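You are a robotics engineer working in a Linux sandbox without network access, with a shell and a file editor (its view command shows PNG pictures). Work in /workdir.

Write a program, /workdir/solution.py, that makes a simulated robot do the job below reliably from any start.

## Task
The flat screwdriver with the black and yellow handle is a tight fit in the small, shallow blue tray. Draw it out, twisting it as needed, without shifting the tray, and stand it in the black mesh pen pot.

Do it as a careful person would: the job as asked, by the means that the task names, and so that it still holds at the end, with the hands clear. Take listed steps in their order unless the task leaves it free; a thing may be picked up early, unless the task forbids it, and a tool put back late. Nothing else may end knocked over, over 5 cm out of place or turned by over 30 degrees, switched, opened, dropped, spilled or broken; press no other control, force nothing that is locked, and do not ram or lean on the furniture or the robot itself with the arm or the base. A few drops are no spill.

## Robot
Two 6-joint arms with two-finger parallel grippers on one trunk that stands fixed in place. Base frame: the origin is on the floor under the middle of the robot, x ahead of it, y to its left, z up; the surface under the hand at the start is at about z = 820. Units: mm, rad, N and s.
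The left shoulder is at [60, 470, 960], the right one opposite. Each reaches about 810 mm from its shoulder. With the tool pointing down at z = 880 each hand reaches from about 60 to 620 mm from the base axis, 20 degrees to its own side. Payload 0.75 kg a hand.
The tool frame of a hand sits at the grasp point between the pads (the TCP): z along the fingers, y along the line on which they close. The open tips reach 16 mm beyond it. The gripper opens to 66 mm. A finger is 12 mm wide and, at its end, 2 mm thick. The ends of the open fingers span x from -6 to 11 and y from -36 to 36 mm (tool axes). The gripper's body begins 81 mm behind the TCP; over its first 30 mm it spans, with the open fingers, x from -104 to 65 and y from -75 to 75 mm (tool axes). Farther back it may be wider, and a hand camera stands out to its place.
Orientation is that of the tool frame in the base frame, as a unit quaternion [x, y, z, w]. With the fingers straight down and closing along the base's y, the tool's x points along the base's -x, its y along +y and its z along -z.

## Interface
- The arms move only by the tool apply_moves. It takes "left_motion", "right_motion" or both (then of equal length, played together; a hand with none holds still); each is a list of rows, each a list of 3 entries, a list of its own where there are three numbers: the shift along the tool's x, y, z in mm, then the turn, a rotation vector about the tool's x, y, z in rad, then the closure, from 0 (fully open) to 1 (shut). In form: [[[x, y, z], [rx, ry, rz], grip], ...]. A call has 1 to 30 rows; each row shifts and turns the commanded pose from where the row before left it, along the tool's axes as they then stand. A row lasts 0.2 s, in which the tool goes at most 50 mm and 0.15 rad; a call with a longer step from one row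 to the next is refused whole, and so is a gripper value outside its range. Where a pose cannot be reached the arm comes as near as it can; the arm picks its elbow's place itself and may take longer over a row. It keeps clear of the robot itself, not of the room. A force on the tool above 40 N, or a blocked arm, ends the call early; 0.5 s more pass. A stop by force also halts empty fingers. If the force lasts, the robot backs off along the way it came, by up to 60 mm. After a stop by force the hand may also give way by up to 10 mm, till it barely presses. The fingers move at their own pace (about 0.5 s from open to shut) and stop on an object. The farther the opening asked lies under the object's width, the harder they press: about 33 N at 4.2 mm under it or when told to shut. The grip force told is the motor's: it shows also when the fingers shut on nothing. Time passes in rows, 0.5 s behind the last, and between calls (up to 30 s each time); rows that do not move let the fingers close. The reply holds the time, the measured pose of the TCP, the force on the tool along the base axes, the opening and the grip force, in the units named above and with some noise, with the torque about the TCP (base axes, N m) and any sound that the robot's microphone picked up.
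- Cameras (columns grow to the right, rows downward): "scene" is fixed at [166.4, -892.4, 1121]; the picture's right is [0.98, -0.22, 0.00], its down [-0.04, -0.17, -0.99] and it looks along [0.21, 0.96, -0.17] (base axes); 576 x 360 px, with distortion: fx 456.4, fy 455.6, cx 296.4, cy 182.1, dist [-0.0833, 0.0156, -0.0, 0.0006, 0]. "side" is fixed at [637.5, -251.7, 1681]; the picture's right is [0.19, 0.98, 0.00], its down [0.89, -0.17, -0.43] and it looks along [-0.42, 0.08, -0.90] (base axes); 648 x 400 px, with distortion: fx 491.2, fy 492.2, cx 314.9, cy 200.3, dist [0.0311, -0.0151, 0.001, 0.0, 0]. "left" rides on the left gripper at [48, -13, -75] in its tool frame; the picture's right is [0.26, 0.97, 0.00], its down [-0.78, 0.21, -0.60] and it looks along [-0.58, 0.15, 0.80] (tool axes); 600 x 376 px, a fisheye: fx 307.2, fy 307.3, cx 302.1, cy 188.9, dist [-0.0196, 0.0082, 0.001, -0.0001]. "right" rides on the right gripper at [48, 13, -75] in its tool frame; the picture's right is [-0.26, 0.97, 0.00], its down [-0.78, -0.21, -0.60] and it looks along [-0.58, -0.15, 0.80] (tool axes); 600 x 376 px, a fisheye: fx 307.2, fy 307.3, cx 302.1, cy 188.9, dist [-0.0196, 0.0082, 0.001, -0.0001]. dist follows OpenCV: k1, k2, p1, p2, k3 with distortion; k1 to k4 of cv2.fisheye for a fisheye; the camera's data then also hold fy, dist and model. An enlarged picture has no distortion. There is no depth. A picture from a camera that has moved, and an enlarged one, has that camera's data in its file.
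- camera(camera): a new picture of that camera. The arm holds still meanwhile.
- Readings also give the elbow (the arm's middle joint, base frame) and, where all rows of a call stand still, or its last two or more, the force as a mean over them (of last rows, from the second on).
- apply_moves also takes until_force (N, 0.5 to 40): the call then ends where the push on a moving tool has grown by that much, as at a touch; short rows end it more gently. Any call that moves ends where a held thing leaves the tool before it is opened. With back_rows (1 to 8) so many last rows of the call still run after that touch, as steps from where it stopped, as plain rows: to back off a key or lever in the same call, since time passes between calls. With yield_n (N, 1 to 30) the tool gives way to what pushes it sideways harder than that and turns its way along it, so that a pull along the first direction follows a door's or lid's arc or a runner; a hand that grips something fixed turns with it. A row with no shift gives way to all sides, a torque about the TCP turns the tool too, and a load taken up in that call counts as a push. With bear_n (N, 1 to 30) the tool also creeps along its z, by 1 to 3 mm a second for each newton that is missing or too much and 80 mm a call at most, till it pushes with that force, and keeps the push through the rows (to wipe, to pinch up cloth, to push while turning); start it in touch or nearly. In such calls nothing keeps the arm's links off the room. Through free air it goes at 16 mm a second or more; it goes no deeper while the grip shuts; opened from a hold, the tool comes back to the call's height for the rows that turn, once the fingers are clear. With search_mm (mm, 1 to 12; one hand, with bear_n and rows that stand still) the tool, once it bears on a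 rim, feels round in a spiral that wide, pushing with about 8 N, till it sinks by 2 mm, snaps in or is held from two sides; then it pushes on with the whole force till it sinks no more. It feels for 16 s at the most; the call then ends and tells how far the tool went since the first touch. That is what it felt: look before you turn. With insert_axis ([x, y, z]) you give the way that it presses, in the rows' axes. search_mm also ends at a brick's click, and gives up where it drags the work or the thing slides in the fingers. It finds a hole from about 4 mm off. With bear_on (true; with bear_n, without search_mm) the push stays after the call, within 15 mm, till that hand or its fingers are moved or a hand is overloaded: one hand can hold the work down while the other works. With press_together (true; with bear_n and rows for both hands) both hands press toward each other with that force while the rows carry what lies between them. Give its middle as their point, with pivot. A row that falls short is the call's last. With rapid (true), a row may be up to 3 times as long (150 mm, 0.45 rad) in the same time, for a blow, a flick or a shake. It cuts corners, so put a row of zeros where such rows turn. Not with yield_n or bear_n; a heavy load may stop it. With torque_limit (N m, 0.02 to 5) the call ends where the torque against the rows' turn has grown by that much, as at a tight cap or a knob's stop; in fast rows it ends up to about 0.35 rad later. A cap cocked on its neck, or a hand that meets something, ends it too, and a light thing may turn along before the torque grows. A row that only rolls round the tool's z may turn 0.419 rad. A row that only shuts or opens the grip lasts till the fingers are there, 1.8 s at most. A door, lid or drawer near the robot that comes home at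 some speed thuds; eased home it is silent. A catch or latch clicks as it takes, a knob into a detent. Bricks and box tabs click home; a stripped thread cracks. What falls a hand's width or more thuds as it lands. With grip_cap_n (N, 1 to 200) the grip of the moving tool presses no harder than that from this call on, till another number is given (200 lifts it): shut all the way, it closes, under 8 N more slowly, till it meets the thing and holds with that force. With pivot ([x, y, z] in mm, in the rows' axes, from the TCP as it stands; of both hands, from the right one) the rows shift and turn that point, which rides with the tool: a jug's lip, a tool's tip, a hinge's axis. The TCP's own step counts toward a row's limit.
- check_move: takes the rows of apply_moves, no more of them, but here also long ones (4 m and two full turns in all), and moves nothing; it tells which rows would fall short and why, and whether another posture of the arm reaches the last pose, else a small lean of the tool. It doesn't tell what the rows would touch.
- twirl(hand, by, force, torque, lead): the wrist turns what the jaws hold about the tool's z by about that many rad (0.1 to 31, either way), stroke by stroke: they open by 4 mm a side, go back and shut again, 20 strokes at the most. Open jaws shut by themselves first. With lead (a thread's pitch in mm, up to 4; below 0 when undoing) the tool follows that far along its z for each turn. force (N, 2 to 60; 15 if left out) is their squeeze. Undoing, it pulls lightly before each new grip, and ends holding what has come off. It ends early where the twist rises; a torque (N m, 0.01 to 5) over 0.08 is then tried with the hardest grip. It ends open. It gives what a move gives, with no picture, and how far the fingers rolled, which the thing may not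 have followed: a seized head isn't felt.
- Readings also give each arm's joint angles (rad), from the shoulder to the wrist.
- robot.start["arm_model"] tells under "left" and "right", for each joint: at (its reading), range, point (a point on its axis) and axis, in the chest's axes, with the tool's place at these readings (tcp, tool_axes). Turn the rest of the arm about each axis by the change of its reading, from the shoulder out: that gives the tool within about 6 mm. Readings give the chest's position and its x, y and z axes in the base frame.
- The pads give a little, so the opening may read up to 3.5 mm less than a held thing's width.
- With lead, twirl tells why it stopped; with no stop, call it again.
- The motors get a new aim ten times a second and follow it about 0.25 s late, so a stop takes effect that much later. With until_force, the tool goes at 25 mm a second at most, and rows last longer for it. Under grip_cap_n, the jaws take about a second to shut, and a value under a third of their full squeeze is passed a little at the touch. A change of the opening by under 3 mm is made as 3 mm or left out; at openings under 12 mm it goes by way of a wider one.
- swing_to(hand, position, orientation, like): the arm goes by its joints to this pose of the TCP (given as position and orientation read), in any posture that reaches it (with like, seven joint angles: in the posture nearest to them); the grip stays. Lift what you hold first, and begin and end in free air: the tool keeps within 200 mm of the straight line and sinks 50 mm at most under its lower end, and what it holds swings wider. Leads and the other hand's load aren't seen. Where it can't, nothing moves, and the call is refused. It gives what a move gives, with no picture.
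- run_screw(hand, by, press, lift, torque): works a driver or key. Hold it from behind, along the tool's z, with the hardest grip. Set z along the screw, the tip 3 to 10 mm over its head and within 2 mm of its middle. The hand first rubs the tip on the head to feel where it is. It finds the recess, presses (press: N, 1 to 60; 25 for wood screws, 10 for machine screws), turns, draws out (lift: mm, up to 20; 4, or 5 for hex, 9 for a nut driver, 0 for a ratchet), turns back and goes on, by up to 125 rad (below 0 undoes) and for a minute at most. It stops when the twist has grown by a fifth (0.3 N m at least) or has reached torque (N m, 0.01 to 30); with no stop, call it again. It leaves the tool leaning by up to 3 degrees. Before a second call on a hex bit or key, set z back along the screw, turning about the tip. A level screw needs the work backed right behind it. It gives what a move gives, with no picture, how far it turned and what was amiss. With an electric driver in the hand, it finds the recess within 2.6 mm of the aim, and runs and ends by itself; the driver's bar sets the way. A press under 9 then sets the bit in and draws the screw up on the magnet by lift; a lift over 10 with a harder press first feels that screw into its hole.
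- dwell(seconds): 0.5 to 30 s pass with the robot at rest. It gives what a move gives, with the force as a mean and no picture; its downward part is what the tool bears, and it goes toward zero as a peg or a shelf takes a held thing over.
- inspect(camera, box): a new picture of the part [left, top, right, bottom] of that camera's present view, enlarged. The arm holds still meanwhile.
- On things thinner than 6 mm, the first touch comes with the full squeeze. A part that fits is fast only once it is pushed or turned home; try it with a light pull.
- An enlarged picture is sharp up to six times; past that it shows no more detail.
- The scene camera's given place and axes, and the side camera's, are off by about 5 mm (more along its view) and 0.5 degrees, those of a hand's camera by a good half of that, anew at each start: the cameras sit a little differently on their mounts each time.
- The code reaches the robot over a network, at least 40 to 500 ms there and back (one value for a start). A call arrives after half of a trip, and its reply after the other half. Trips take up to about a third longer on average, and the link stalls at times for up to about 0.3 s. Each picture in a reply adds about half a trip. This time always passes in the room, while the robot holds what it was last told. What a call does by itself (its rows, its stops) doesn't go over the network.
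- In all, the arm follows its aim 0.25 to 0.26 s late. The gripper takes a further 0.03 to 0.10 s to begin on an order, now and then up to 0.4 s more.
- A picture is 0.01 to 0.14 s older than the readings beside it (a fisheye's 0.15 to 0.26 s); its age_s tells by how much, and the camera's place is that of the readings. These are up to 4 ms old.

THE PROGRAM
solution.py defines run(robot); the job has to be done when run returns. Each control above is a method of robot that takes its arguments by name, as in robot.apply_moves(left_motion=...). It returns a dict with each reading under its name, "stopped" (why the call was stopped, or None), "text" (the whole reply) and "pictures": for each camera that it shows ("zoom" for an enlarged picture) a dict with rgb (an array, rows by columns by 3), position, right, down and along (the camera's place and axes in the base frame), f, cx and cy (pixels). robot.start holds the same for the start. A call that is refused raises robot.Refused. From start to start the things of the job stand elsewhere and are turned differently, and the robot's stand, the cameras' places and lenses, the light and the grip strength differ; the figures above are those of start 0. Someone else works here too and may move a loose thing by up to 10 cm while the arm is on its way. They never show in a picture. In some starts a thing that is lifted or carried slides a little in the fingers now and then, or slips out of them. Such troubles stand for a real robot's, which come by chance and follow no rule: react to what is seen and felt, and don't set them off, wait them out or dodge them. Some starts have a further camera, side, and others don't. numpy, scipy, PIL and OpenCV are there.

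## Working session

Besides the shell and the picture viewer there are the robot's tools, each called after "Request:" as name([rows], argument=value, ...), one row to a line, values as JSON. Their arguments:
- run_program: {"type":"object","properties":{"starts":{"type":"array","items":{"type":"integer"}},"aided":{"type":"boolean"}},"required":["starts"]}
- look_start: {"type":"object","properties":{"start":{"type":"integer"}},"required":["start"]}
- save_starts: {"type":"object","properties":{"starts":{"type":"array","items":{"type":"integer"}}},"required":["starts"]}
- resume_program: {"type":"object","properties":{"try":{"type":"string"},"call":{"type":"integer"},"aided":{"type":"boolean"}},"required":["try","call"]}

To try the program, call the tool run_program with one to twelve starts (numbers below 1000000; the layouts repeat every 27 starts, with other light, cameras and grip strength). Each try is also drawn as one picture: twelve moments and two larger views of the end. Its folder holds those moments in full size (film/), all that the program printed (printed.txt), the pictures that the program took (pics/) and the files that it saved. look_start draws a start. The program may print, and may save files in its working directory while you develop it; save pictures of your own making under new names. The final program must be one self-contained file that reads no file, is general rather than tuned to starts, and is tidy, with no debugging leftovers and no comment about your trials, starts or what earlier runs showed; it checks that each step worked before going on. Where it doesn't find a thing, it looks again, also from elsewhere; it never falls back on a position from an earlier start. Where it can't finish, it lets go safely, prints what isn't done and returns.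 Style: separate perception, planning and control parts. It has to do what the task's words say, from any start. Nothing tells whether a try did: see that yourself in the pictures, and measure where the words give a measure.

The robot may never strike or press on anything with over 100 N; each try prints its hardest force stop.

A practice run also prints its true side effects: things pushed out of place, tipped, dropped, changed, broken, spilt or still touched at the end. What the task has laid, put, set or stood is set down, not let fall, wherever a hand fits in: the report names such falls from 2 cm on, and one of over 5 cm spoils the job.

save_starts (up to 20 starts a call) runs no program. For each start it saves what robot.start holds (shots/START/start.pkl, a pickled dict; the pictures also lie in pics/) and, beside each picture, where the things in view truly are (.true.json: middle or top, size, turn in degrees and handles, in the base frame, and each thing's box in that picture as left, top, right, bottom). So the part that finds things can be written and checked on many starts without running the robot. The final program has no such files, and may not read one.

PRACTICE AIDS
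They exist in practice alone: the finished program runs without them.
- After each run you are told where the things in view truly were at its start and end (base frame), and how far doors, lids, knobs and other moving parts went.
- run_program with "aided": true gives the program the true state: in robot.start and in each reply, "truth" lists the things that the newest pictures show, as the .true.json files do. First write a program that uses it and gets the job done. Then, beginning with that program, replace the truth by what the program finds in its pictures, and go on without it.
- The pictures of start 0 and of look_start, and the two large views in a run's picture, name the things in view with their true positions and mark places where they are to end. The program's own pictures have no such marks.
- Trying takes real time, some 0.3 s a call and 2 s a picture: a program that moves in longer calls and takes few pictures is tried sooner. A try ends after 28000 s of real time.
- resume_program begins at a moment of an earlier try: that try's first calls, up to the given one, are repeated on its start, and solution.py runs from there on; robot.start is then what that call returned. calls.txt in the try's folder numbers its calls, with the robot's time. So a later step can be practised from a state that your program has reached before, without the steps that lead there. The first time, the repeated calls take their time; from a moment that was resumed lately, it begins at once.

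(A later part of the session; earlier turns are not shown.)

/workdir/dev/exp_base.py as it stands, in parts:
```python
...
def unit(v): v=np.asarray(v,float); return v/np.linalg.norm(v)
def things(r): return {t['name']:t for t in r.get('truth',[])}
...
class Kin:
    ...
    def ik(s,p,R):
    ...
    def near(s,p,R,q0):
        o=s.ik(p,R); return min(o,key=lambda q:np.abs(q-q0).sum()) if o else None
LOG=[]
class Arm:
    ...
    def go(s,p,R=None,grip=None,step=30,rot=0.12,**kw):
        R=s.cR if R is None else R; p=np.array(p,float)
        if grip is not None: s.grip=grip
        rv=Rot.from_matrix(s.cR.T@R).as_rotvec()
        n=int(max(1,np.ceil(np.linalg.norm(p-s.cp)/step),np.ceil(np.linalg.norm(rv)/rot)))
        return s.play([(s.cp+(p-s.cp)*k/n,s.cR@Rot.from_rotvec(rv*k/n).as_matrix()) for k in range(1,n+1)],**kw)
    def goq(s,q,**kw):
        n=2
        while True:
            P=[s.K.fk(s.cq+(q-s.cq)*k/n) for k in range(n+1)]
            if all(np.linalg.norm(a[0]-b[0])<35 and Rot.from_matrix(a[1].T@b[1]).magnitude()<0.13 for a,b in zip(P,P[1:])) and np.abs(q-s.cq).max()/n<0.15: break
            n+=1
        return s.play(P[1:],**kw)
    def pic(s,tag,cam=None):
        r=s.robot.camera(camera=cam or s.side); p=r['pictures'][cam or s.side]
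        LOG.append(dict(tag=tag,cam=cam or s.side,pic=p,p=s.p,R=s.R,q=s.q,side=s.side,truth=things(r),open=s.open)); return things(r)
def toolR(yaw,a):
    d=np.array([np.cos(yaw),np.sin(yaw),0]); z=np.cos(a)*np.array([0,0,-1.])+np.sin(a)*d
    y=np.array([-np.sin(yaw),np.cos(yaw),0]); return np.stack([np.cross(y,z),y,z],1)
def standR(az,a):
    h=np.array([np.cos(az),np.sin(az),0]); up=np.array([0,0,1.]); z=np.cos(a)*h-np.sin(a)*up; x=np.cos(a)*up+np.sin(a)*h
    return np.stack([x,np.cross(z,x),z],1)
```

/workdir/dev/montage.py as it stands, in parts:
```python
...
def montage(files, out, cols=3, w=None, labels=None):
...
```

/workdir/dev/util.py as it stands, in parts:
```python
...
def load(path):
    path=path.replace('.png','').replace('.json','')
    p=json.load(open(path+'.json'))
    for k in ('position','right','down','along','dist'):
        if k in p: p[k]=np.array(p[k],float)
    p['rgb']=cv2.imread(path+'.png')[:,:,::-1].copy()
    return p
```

View /workdir/dev/m1.png

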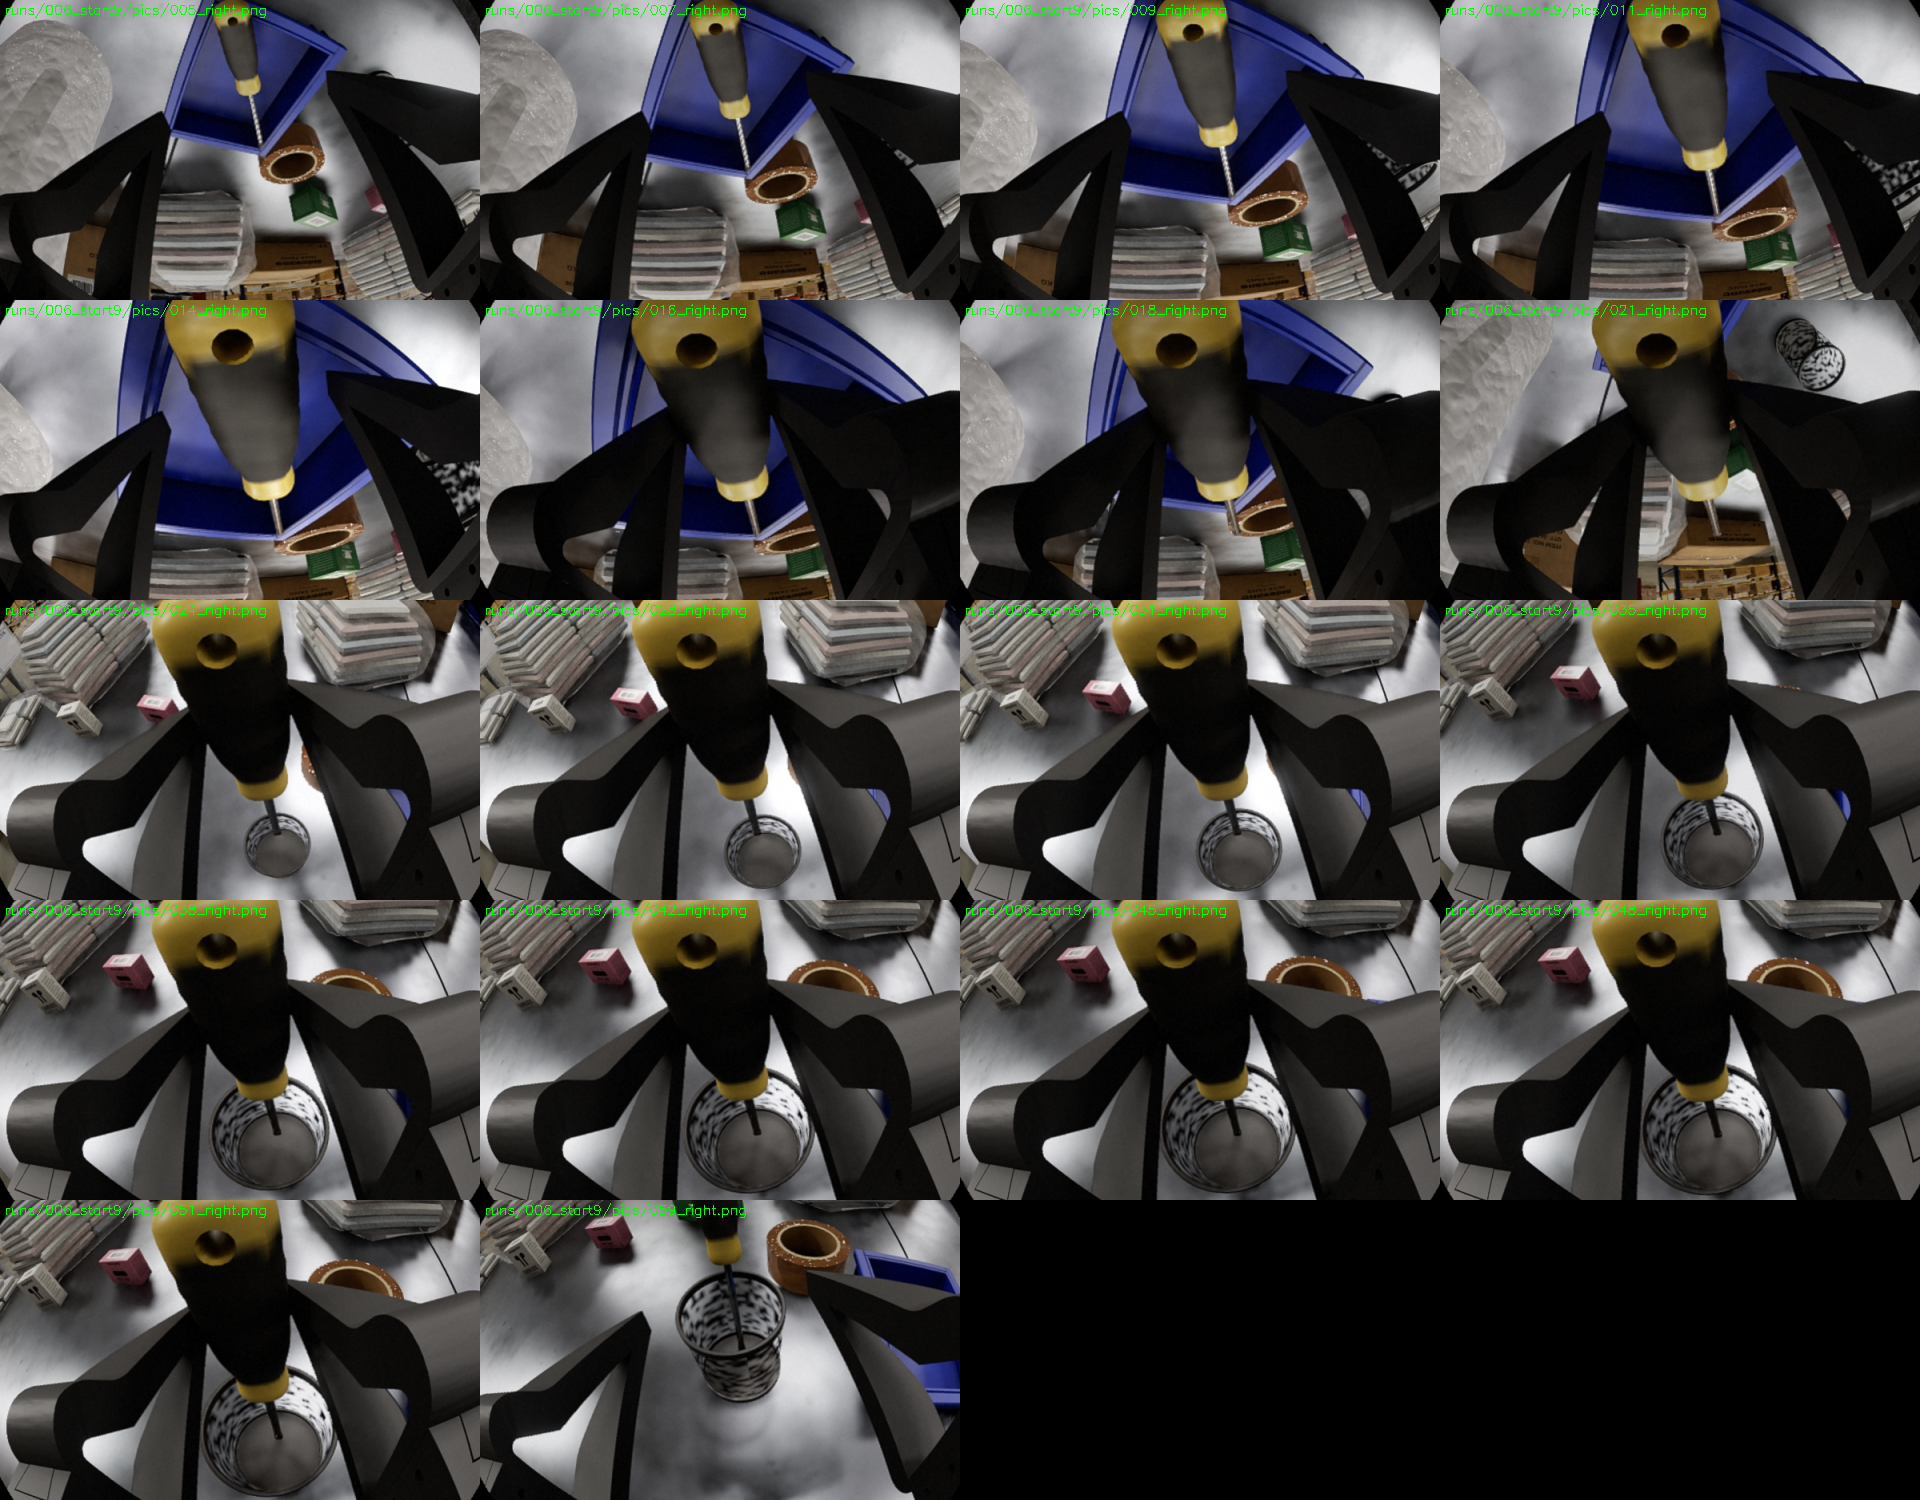

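View /workdir/runs/006_start9/film.png

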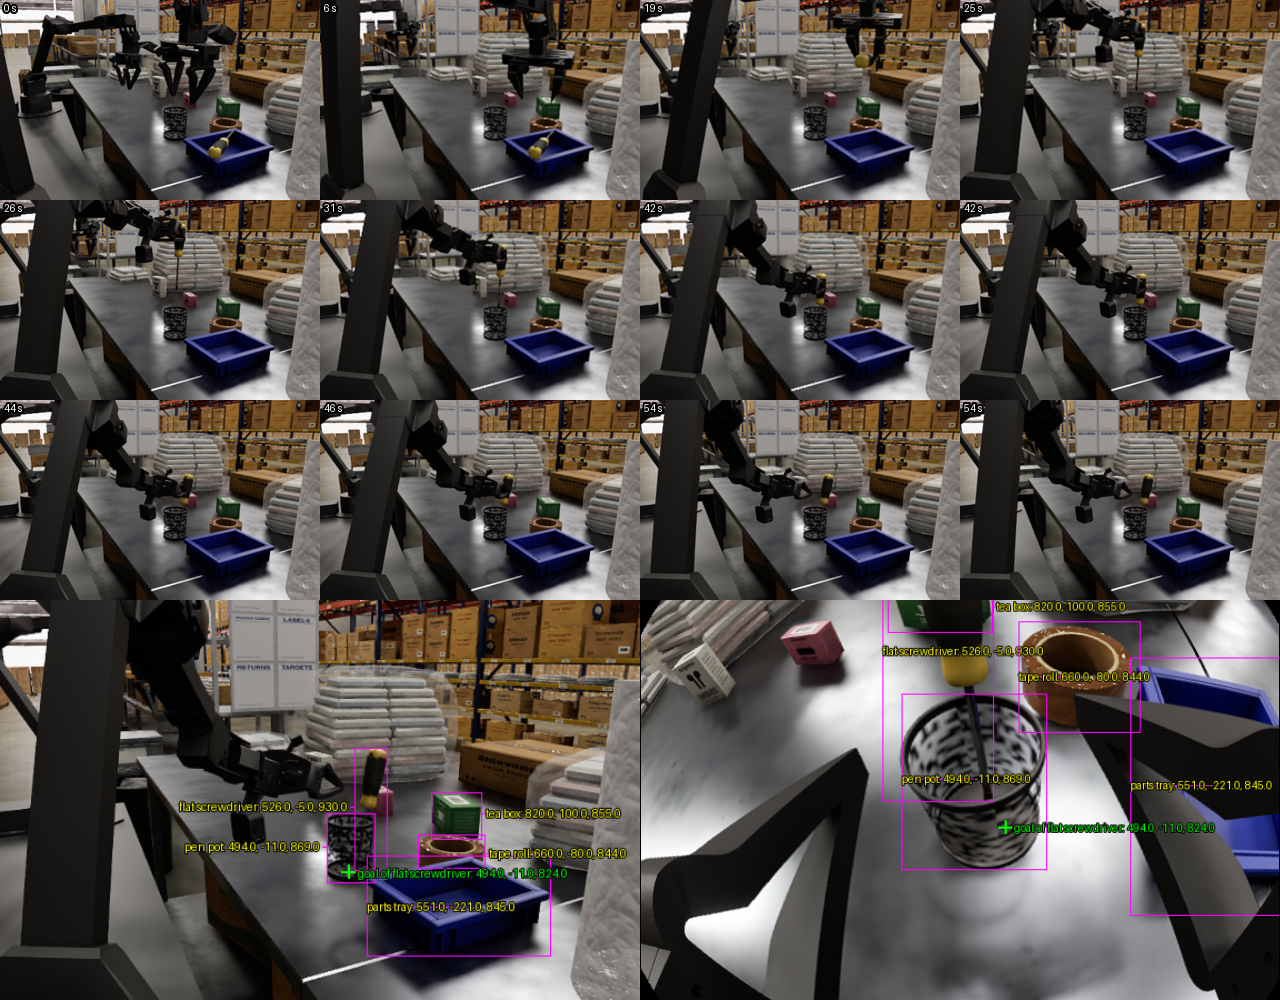

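```bash
cd /workdir && python3 - <<'E'
import pickle
for s in (9,10):
    for e in pickle.load(open(f'runs/006_start{s}/log.pkl','rb'))[:9]:
        t=e['truth']; print(e['tag'],e['p'],t['parts tray']['centre'],t['parts tray']['yaw'],{k:v for k,v in t['flat screwdriver'].items() if k not in('name','size')})
E
cat > dev/cam.py <<'E'
import numpy as np, cv2
from scipy.spatial.transform import Rotation as Rot
class View:
    def __init__(s,p):
        s.rgb=p['rgb']; s.pos=np.array(p['position'],float)
        u,_,vt=np.linalg.svd(np.stack([p['right'],p['down'],p['along']],1)); s.R=u@vt
        s.f=np.array([p['f'],p.get('fy',p['f'])]); s.c=np.array([p['cx'],p['cy']]); s.model=p.get('model'); s.k=p.get('dist')
    def pix(s,c):
        x,y,z=c[...,0],c[...,1],c[...,2]
        if s.model=='fisheye':
            r=np.hypot(x,y)+1e-9; t=np.arctan2(r,z); t2=t*t; k=s.k
            m=t*(1+t2*(k[0]+t2*(k[1]+t2*(k[2]+t2*k[3]))))/r; u,v=x*m,y*m
        else:
            z=np.maximum(z,1e-3); u,v=x/z,y/z
            if s.model:
                k=s.k; r2=u*u+v*v; g=1+r2*(k[0]+r2*(k[1]+r2*k[4]))
                u,v=u*g+2*k[2]*u*v+k[3]*(r2+2*u*u),v*g+k[2]*(r2+2*v*v)+2*k[3]*u*v
        return np.stack([u,v],-1)*s.f+s.c
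    def project(s,P): return s.pix((np.asarray(P,float)-s.pos)@s.R)
E
cat > dev/traycal.py <<'E'
import sys; sys.path.insert(0,'dev')
from cam import *
from scipy.optimize import least_squares
from scipy.ndimage import map_coordinates, gaussian_filter
import pickle
np.set_printoptions(precision=1,suppress=True,linewidth=200)
def fit(v,tray,draw=None):
    c=np.array(tray['centre']); 
    im=v.rgb.astype(float); b=(im[...,2]-np.maximum(im[...,0],im[...,1]))/(im[...,2]+12); B=gaussian_filter(np.clip(b/0.25,0,1),0.7)
    dark=gaussian_filter(im.max(2),1)<30
    P=[];N=[]
    for t in np.linspace(-.95,.95,40):
        for sg in (1,-1):
            P+= [[100*t,80*sg,869],[100*sg,80*t,869]]; N+=[[0,sg,0],[sg,0,0]]
    P=np.array(P)+[c[0],c[1],0]; N=np.array(N,float)
    keep=((P-v.pos)*N).sum(1)>0
    P[~keep,2]=860
    def cam(x,Q): return v.pix((Q-v.pos-x[:3])@(Rot.from_rotvec(x[3:]).as_matrix()@v.R))
    x=np.zeros(6)
    for w in (30,30,20,12,8,5,4,3):
        uv=cam(x,P); T=cam(x,P+np.cross(N,[0,0,1.]))-uv; n=np.stack([T[:,1],-T[:,0]],1); n/=np.linalg.norm(n,axis=1)[:,None]; n*=np.sign(((cam(x,P+N)-uv)*n).sum(1))[:,None]
        ts=np.arange(-w,w+.1,.25); S=uv[:,None]+ts[None,:,None]*n[:,None]
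        val=map_coordinates(B,[S[...,1],S[...,0]],order=1,cval=np.nan); g=val[:,:-4]-val[:,4:]; g=np.nan_to_num(g); k=g.argmax(1); o=ts[k+2]; E=uv+o[:,None]*n
        out=E+3*n; ok=(g.max(1)>0.2)&(map_coordinates(dark*1.,[out[:,1],out[:,0]],order=0,cval=1)<.5)
        x=least_squares(lambda x:np.r_[((cam(x,P[ok])-E[ok])*n[ok]).sum(1),x[:3]/30,x[3:]/.3],x,loss='cauchy',f_scale=max(.5,w/6)).x
    res=((cam(x,P[ok])-E[ok])*n[ok]).sum(1)
    if draw is not None:
        o=v.rgb[:,:,::-1].copy()
        for p in cam(x,P): cv2.circle(o,tuple(int(round(a)) for a in p),1,(0,255,0),-1)
        draw.append(o)
    return x,ok.sum(),np.median(np.abs(res))
if __name__=='__main__':
    D=[]
    for f in sys.argv[1:]:
        for e in pickle.load(open(f,'rb')):
            if e['tag']!='app': continue
            v=View(e['pic']); x,n,r=fit(v,e['truth']['parts tray'],D)
            dR=Rot.from_rotvec(x[3:]).as_matrix(); tcp=v.pos+x[:3]+dR@(e['p']-v.pos)
            print(f[-22:],'cam',x[:3],'rot(tool)',np.degrees(e['R'].T@x[3:]),'tcp err',tcp-e['p'],n,round(r,2))
    from montage import montage
    montage(D,'dev/m1.png',5,380)
E
python3 dev/traycal.py runs/006_start*/log.pkl
```

```text
app [ 452.7 -278.7 1033.6] [550.0, -220.0, 845.0] 0.0 {'centre': [543.0, -217.0, 880.0], 'yaw': 35.0, 'tilt': 13, 'foot_top_z': [860.0, 900.0], 'handles': [[493.0, -251.0, 878.0]]}
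app [ 465.5 -271.9  979.8] [550.0, -220.0, 845.0] 0.0 {'centre': [543.0, -217.0, 880.0], 'yaw': 35.0, 'tilt': 13, 'foot_top_z': [860.0, 900.0], 'handles': [[493.0, -251.0, 878.0]]}
app [ 480.5 -260.7  935.2] [550.0, -220.0, 845.0] 0.0 {'centre': [543.0, -217.0, 880.0], 'yaw': 35.0, 'tilt': 13, 'foot_top_z': [860.0, 900.0], 'handles': [[493.0, -251.0, 878.0]]}
app [ 489.6 -255.9  909. ] [550.0, -220.0, 845.0] 0.0 {'centre': [543.0, -217.0, 880.0], 'yaw': 35.0, 'tilt': 13, 'foot_top_z': [860.0, 900.0], 'handles': [[493.0, -251.0, 878.0]]}
app [ 496.2 -250.9  884.9] [550.0, -220.0, 845.0] 0.0 {'centre': [543.0, -217.0, 880.0], 'yaw': 35.0, 'tilt': 13, 'foot_top_z': [860.0, 900.0], 'handles': [[493.0, -251.0, 878.0]]}
grip [ 497.  -250.2  884.7] [551.0, -221.0, 845.0] 1.0 {'centre': [545.0, -219.0, 879.0], 'yaw': 35.0, 'tilt': 13, 'foot_top_z': [860.0, 899.0], 'handles': [[495.0, -254.0, 878.0]]}
lift [ 494.7 -250.3  924. ] [551.0, -221.0, 845.0] 1.0 {'centre': [542.0, -219.0, 917.0], 'yaw': 35.0, 'tilt': 13, 'foot_top_z': [895.0, 938.0], 'handles': [[493.0, -254.0, 918.0]]}
lift [ 495.7 -249.6 1113. ] [551.0, -221.0, 845.0] 1.0 {'centre': [543.0, -216.0, 1109.0], 'yaw': 36.0, 'tilt': 13, 'foot_top_z': [1089.0, 1129.0], 'handles': [[495.0, -252.0, 1107.0]]}
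pot [ 492.4  -12.1 1153.8] [551.0, -221.0, 845.0] 1.0 {'centre': [496.0, -16.0, 1093.0], 'yaw': -168.0, 'tilt': 84, 'foot_top_z': [984.0, 1201.0], 'handles': [[503.0, -14.0, 1153.0]]}
app [ 408.4 -276.2 1026.5] [500.0, -220.0, 845.0] 0.0 {'centre': [493.0, -217.0, 880.0], 'yaw': 35.0, 'tilt': 13, 'foot_top_z': [860.0, 900.0], 'handles': [[443.0, -251.0, 878.0]]}
app [ 415.9 -272.5  980.2] [500.0, -220.0, 845.0] 0.0 {'centre': [493.0, -217.0, 880.0], 'yaw': 35.0, 'tilt': 13, 'foot_top_z': [860.0, 900.0], 'handles': [[443.0, -251.0, 878.0]]}
app [ 432.  -261.2  938.4] [500.0, -220.0, 845.0] 0.0 {'centre': [493.0, -217.0, 880.0], 'yaw': 35.0, 'tilt': 13, 'foot_top_z': [860.0, 900.0], 'handles': [[443.0, -251.0, 878.0]]}
app [ 439.4 -255.6  911.8] [500.0, -220.0, 845.0] 0.0 {'centre': [493.0, -217.0, 880.0], 'yaw': 35.0, 'tilt': 13, 'foot_top_z': [860.0, 900.0], 'handles': [[443.0, -251.0, 878.0]]}
app [ 446.8 -250.3  888.7] [501.0, -220.0, 845.0] 0.0 {'centre': [493.0, -217.0, 880.0], 'yaw': 35.0, 'tilt': 13, 'foot_top_z': [860.0, 900.0], 'handles': [[444.0, -251.0, 878.0]]}
grip [ 447.3 -249.6  886.4] [501.0, -219.0, 845.0] 0.0 {'centre': [494.0, -217.0, 880.0], 'yaw': 35.0, 'tilt': 12, 'foot_top_z': [860.0, 900.0], 'handles': [[445.0, -252.0, 878.0]]}
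lift [ 445.2 -249.9  926.7] [501.0, -219.0, 845.0] 0.0 {'centre': [492.0, -218.0, 918.0], 'yaw': 35.0, 'tilt': 12, 'foot_top_z': [896.0, 940.0], 'handles': [[443.0, -253.0, 919.0]]}
lift [ 447.6 -248.2 1103.4] [501.0, -219.0, 845.0] 0.0 {'centre': [495.0, -217.0, 1097.0], 'yaw': 35.0, 'tilt': 12, 'foot_top_z': [1077.0, 1116.0], 'handles': [[446.0, -252.0, 1097.0]]}
pot [ 454.6  -48.7 1157.4] [501.0, -219.0, 845.0] 0.0 {'centre': [458.0, -49.0, 1100.0], 'yaw': -168.0, 'tilt': 84, 'foot_top_z': [992.0, 1209.0], 'handles': [[465.0, -48.0, 1160.0]]}
ns/006_start10/log.pkl cam [ 5.3 -1.6 -0.8] rot(tool) [0.1 0.9 0.9] tcp err [ 4.8 -3.  -1.9] 136 0.26
ns/006_start10/log.pkl cam [ 4.9 -3.2 -0.3] rot(tool) [-0.5  0.5  0.7] tcp err [ 4.4 -3.6 -1. ] 99 0.26
ns/006_start10/log.pkl cam [ 5.2 -3.8  0.1] rot(tool) [-1.   0.7  0.6] tcp err [ 4.1 -3.6 -0.9] 89 0.25
ns/006_start10/log.pkl cam [ 5.2 -3.7  0.7] rot(tool) [-1.1  0.5  0.5] tcp err [ 4.2 -3.3 -0.2] 92 0.27
ns/006_start10/log.pkl cam [ 5.4 -3.  -1.2] rot(tool) [-1.   0.8  0.6] tcp err [ 4.2 -2.8 -2.4] 86 0.23
uns/006_start9/log.pkl cam [ 9.3 -7.1 -6.8] rot(tool) [-2.2 -1.3 -3.3] tcp err [ 7.7 -1.4 -5.6] 131 0.25
uns/006_start9/log.pkl cam [ 9.8 -6.8 -4.8] rot(tool) [-2.2 -1.  -3. ] tcp err [ 8.2 -1.5 -3.9] 108 0.25
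uns/006_start9/log.pkl cam [ 9.5 -7.  -4.8] rot(tool) [-2.4 -1.1 -2.8] tcp err [ 7.7 -1.6 -3.8] 100 0.27
uns/006_start9/log.pkl cam [ 9.1 -7.  -5. ] rot(tool) [-2.2 -1.2 -2.9] tcp err [ 7.6 -1.7 -3.9] 97 0.23
uns/006_start9/log.pkl cam [ 8.4 -6.6 -5.4] rot(tool) [-2.1 -1.3 -2.6] tcp err [ 7.1 -1.5 -4.1] 94 0.24
```

```bash
cd /workdir && python3 - <<'E'
import sys; sys.path.insert(0,'dev')
from cam import *; from util import load; from montage import montage
ims=[];L=[]
for s in (2,11,5,12,14,21,22,101):
    v=View(load(f'shots/{s}/pics/000_side'))
    X,Y=np.meshgrid(np.arange(900,0,-2.),np.arange(500,-600,-2.),indexing='ij')
    uv=v.project(np.stack([X,Y,820+0*X],-1)).astype(np.float32)
    im=cv2.remap(v.rgb[:,:,::-1].copy(),uv[...,0],uv[...,1],cv2.INTER_LINEAR); im=(255*(im/255.)**0.6).astype(np.uint8)
    for x in range(100,900,100): cv2.line(im,(0,(900-x)//2),(550,(900-x)//2),(0,120,0)); cv2.putText(im,str(x),(0,(900-x)//2),0,.4,(0,255,0))
    cv2.line(im,(250,0),(250,450),(0,120,0))
    ims.append(im); L.append(s)
montage(ims,'dev/m1.png',4,480,L)
E
cat dev/exp_base.py > solution.py; cat >> solution.py <<'E'
def zoom(robot,cam,c,r):
    p=robot.start['pictures'][cam]; d=np.array(c)-p['position']
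    z=d@p['along']; u=p['cx']+p['f']*(d@p['right'])/z; v=p['cy']+p['f']*(d@p['down'])/z; r=p['f']*r/z
    return robot.inspect(camera=cam,box=[int(u-r),int(v-r*0.625),int(u+r),int(v+r*0.625)])
def run(robot):
    A=Arm(robot,'right'); L=Arm(robot,'left')
    A.go([330,-250,1100]); 
    p=robot.start['pictures']['scene']
    c=np.array([400,60,1000.]); v=unit((c-p['position'])*[1,1,0]); yaw=np.arctan2(v[1],v[0])+np.pi/2
    L.go(c,toolR(yaw,0)); zoom(robot,'scene',c+[0,0,70],230); zoom(robot,'scene',c+[0,0,20],110)
    L.go(c,toolR(yaw-np.pi/2,0),grip=0.5); zoom(robot,'scene',c+[0,0,70],230); zoom(robot,'scene',c+[0,0,20],110)
E
```

```text
(no output)
```

View /workdir/dev/m1.png

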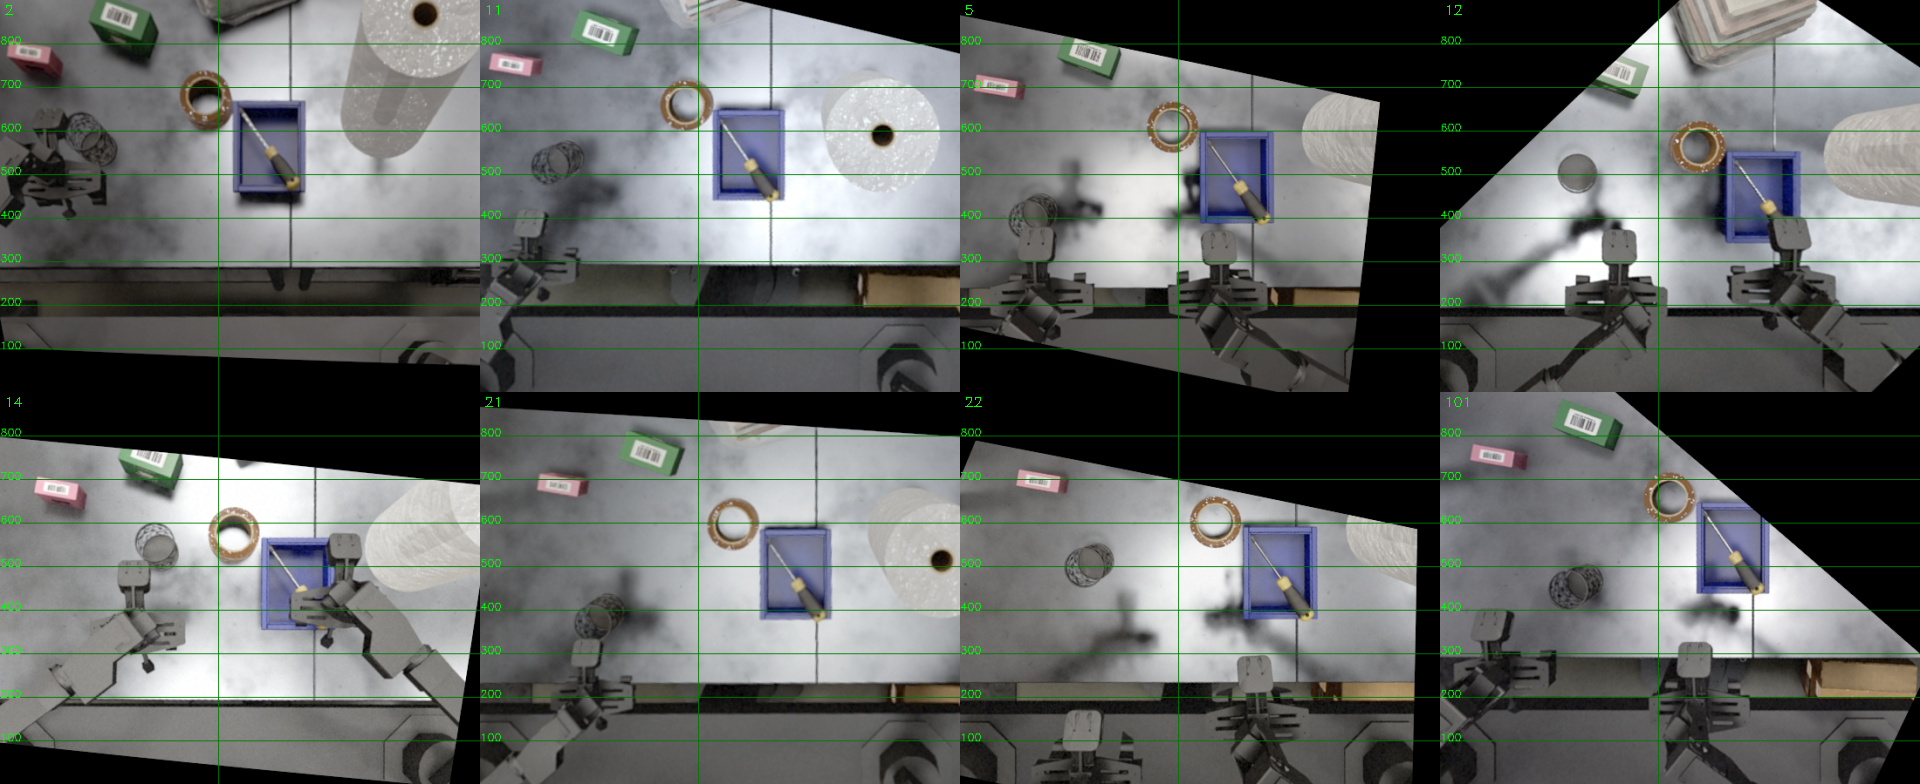

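Request:
run_program(starts=[12], aided=true)

```text
start 12: the program ran to its end; ended at 7 s after 7 calls; force stops 0; side effects: none; picture: runs/007_start12/film.png
truly, at the start (base frame, mm): flat screwdriver middle [443.0, -217.0, 880.0], turned 35.0 degrees; desk pen pot top [503.0, 185.0, 824.0], turned -32.0 degrees; parts tray middle [450.0, -220.0, 845.0], turned 0.0 degrees; pen pot middle [503.0, 185.0, 869.0], turned -32.0 degrees; tape roll middle [560.0, -80.0, 844.0], turned 0.0 degrees; film roll middle [540.0, -480.0, 990.0], turned 0.0 degrees; soap box middle [650.0, 300.0, 850.0], turned 80.0 degrees; tea box middle [720.0, 100.0, 855.0], turned 70.0 degrees
truly, at the end (base frame, mm): flat screwdriver middle [443.0, -217.0, 880.0], turned 35.0 degrees; desk pen pot top [503.0, 185.0, 824.0], turned -32.0 degrees; parts tray middle [450.0, -220.0, 845.0], turned 0.0 degrees; pen pot middle [503.0, 185.0, 869.0], turned -32.0 degrees; tape roll middle [560.0, -80.0, 844.0], turned 0.0 degrees; film roll middle [540.0, -480.0, 990.0], turned 0.0 degrees; tea box middle [720.0, 100.0, 855.0], turned 70.0 degrees; soap box middle [650.0, 300.0, 850.0], turned 80.0 degrees
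right t 1.6 cmd [ 330. -250. 1100.] err [ 1.1  3.3 -4. ] q [39.6 -0.8 84.1 -0.1 97.3 39.5] dq [0.34, 0.5, 0.18, 0.02, -0.64, 0.24] F [10.5  8.9  6.1] open 66.1 stop None
left t 3.1 cmd [ 400.   60. 1000.] err [-2.9  0.   3. ] q [50.6 38.8 42.3  0.  98.9 50.9] dq [0.26, -0.51, 0.27, 0.0, 0.2, -0.05] F [-15.8  19.1  -8.6] open 66.1 stop None
left t 6.7 cmd [ 400.   60. 1000.] err [-0.5 -1.4 -1.6] q [ 50.4  39.4  42.2   0.   98.4 -38.7] dq [0.09, 0.12, 0.22, 0.0, -0.32, 0.39] F [ 6.6 -8.5  5.4] open 32.9 stop None
```

```bash
cd /workdir && python3 - <<'E'
import sys,glob; sys.path.insert(0,'dev')
from cam import *; from util import load; from montage import montage
ims=[]
for k,f in enumerate(sorted(glob.glob('runs/007_start12/pics/*zoom.png'))):
    v=View(load(f)); c=np.array([397,60,1003.]) if k<2 else np.array([399.5,58.6,998.4])
    d=(c-v.pos)*[1,1,0]; d/=np.linalg.norm(d); r=np.array([d[1],-d[0],0])
    W,H0,H1,st=(200,200,-30,.44) if k%2==0 else (100,90,-25,.22)
    Z,U=np.meshgrid(np.arange(H0,H1,-st),np.arange(-W,W,st),indexing='ij')
    uv=v.project(c+U[...,None]*r+Z[...,None]*[0,0,1]).astype(np.float32)
    im=cv2.remap(v.rgb[:,:,::-1].copy(),uv[...,0],uv[...,1],cv2.INTER_LINEAR); im=(255*(im/255.)**0.5).astype(np.uint8)
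    g=50 if k%2==0 else 20
    for u in range(-W,W,g): cv2.line(im,(int((u+W)/st),0),(int((u+W)/st),2000),(0,140,0)); cv2.putText(im,str(u),(int((u+W)/st),30),0,.4,(0,255,0))
    for z in range(-g,H0,g): cv2.line(im,(0,int((H0-z)/st)),(2000,int((H0-z)/st)),(0,140,0)); cv2.putText(im,str(z),(0,int((H0-z)/st)),0,.4,(0,255,0))
    ims.append(im)
montage(ims,'dev/m1.png',2,None)
E
```

```text
(no output)
```

View /workdir/dev/m1.png

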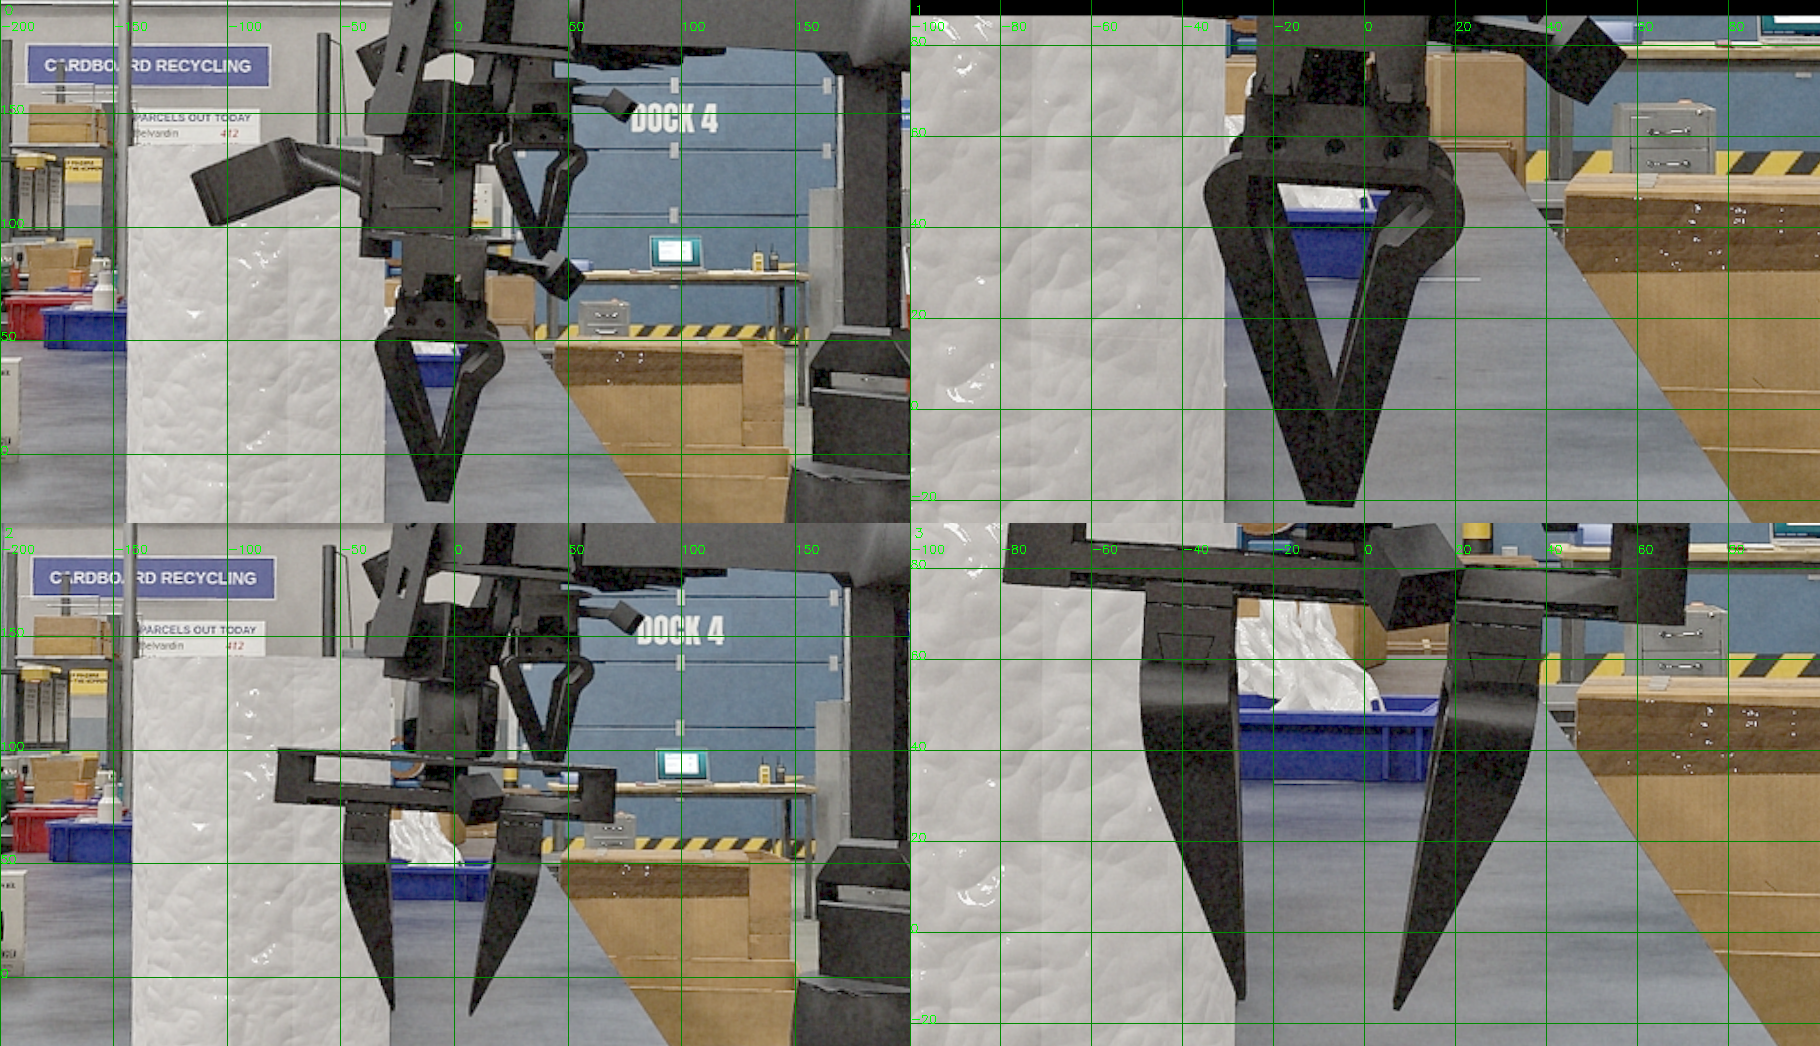

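```bash
cd /workdir && cat dev/exp_base.py > solution.py; cat >> solution.py <<'E'
import builtins
OUT=open('trace.txt','w')
def print(*a): builtins.print(*a,file=OUT); OUT.flush()
def run(robot):
    try: go(robot)
    finally: pickle.dump(LOG,open('log.pkl','wb'))
def axis(t):
    c=np.array(t['centre']); return c,unit(c-np.array(t['handles'][0]))
def ready(A,az):
    def pose(a): return A.K.ik(A.K.S+[230*np.cos(a),230*np.sin(a),200],toolR(a,0))[0]
    a0=A.q[0]*A.K.sg; A.goq(pose(a0)); A.goq(pose(az))
def pick(A,T,tilt,tag):
    sd=T['flat screwdriver']; yaw=np.radians(sd['yaw']); d=np.array([np.cos(yaw),np.sin(yaw),0])
    if (np.array(sd['centre'])-sd['handles'][0])@d<0: d=-d; yaw+=np.pi
    g=np.array(sd['centre'])-54*d+[0,0,4]
    R=toolR(yaw,np.radians(tilt)); A.grip=0.2
    A.goq(A.K.near(g+[0,0,130]-70*d,R,A.q*[1,1,1,0,1,0])); A.pic(tag)
    A.go(g+[0,0,65]-40*d,R); A.pic(tag)
    A.go(g+[0,0,28]-12*d,R); A.pic(tag)
    A.go(g,R,step=10); A.pic(tag)
    A.go(g,R,grip=1,hold=2); A.pic('grip')
    A.go(g+[0,0,120],R,step=15); return A.pic('lift')
def go(robot):
    T=things(robot.start); A=Arm(robot,'right'); L=Arm(robot,'left')
    ready(L,-0.75); ready(A,0.7)
    A.pic('survey');L.pic('survey');A.pic('survey','scene')
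    if 'side' in robot.start['pictures']: A.pic('survey','side')
    ready(L,-0.1)
    pick(A,T,15,'app')
    pot=np.array(T['pen pot']['centre']); pot[2]=820; tray=np.array(T['parts tray']['centre'])
    if np.hypot(pot[1]+470,pot[0]-60)>690:
        g=np.array([min(tray[0]-130,400),max(tray[1]+150,-20),840]); R=toolR(0,np.radians(20))
        A.goq(A.K.near(g+[0,0,130],R,A.q)); A.pic('carry')
        for h in (30,10,0,-5,-10): A.go(g+[0,0,h],R,step=10); print(A.pic('lay')['flat screwdriver'])
        A.go(A.cp,grip=0.2,hold=3); A.go(g+[0,0,130]); print(A.pic('laid')['flat screwdriver']); ready(A,0.3)
        t=A.pic('table','scene'); t.update(A.pic('table','side')); print(t['flat screwdriver'])
        A=L; pick(A,t,20,'tapp')
    rad=np.arctan2(pot[1]-A.K.S[1],pot[0]-60); az=rad-np.radians(25)*A.K.sg; R=standR(az,np.radians(20))
    q=min(A.K.ik(pot+[0,0,98+164+50],R),key=lambda q:abs(q[3])+(q[4]<0)*10)
    A.goq(q); t=A.pic('pot')
    for h in (98+164+20,98+164-40,175):
        c,d=axis(t['flat screwdriver']); tip=c+d*107; pot=np.array(t['pen pot']['centre']); pot[2]=820
        print('tip',tip-pot,t['flat screwdriver'])
        corr=(pot-tip)*[1,1,0]
        p=A.cp+corr; p[2]=820+h
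        A.go(p,step=10); t=A.pic('pot')
    p=A.cp.copy(); p[2]=820+160; A.go(p,step=5)
    A.go(A.cp,grip=0,hold=3)
    A.go(A.cp-90*R[:,2],step=10); A.pic('end'); t=A.pic('end','scene')
E
```

```text
(no output)
```

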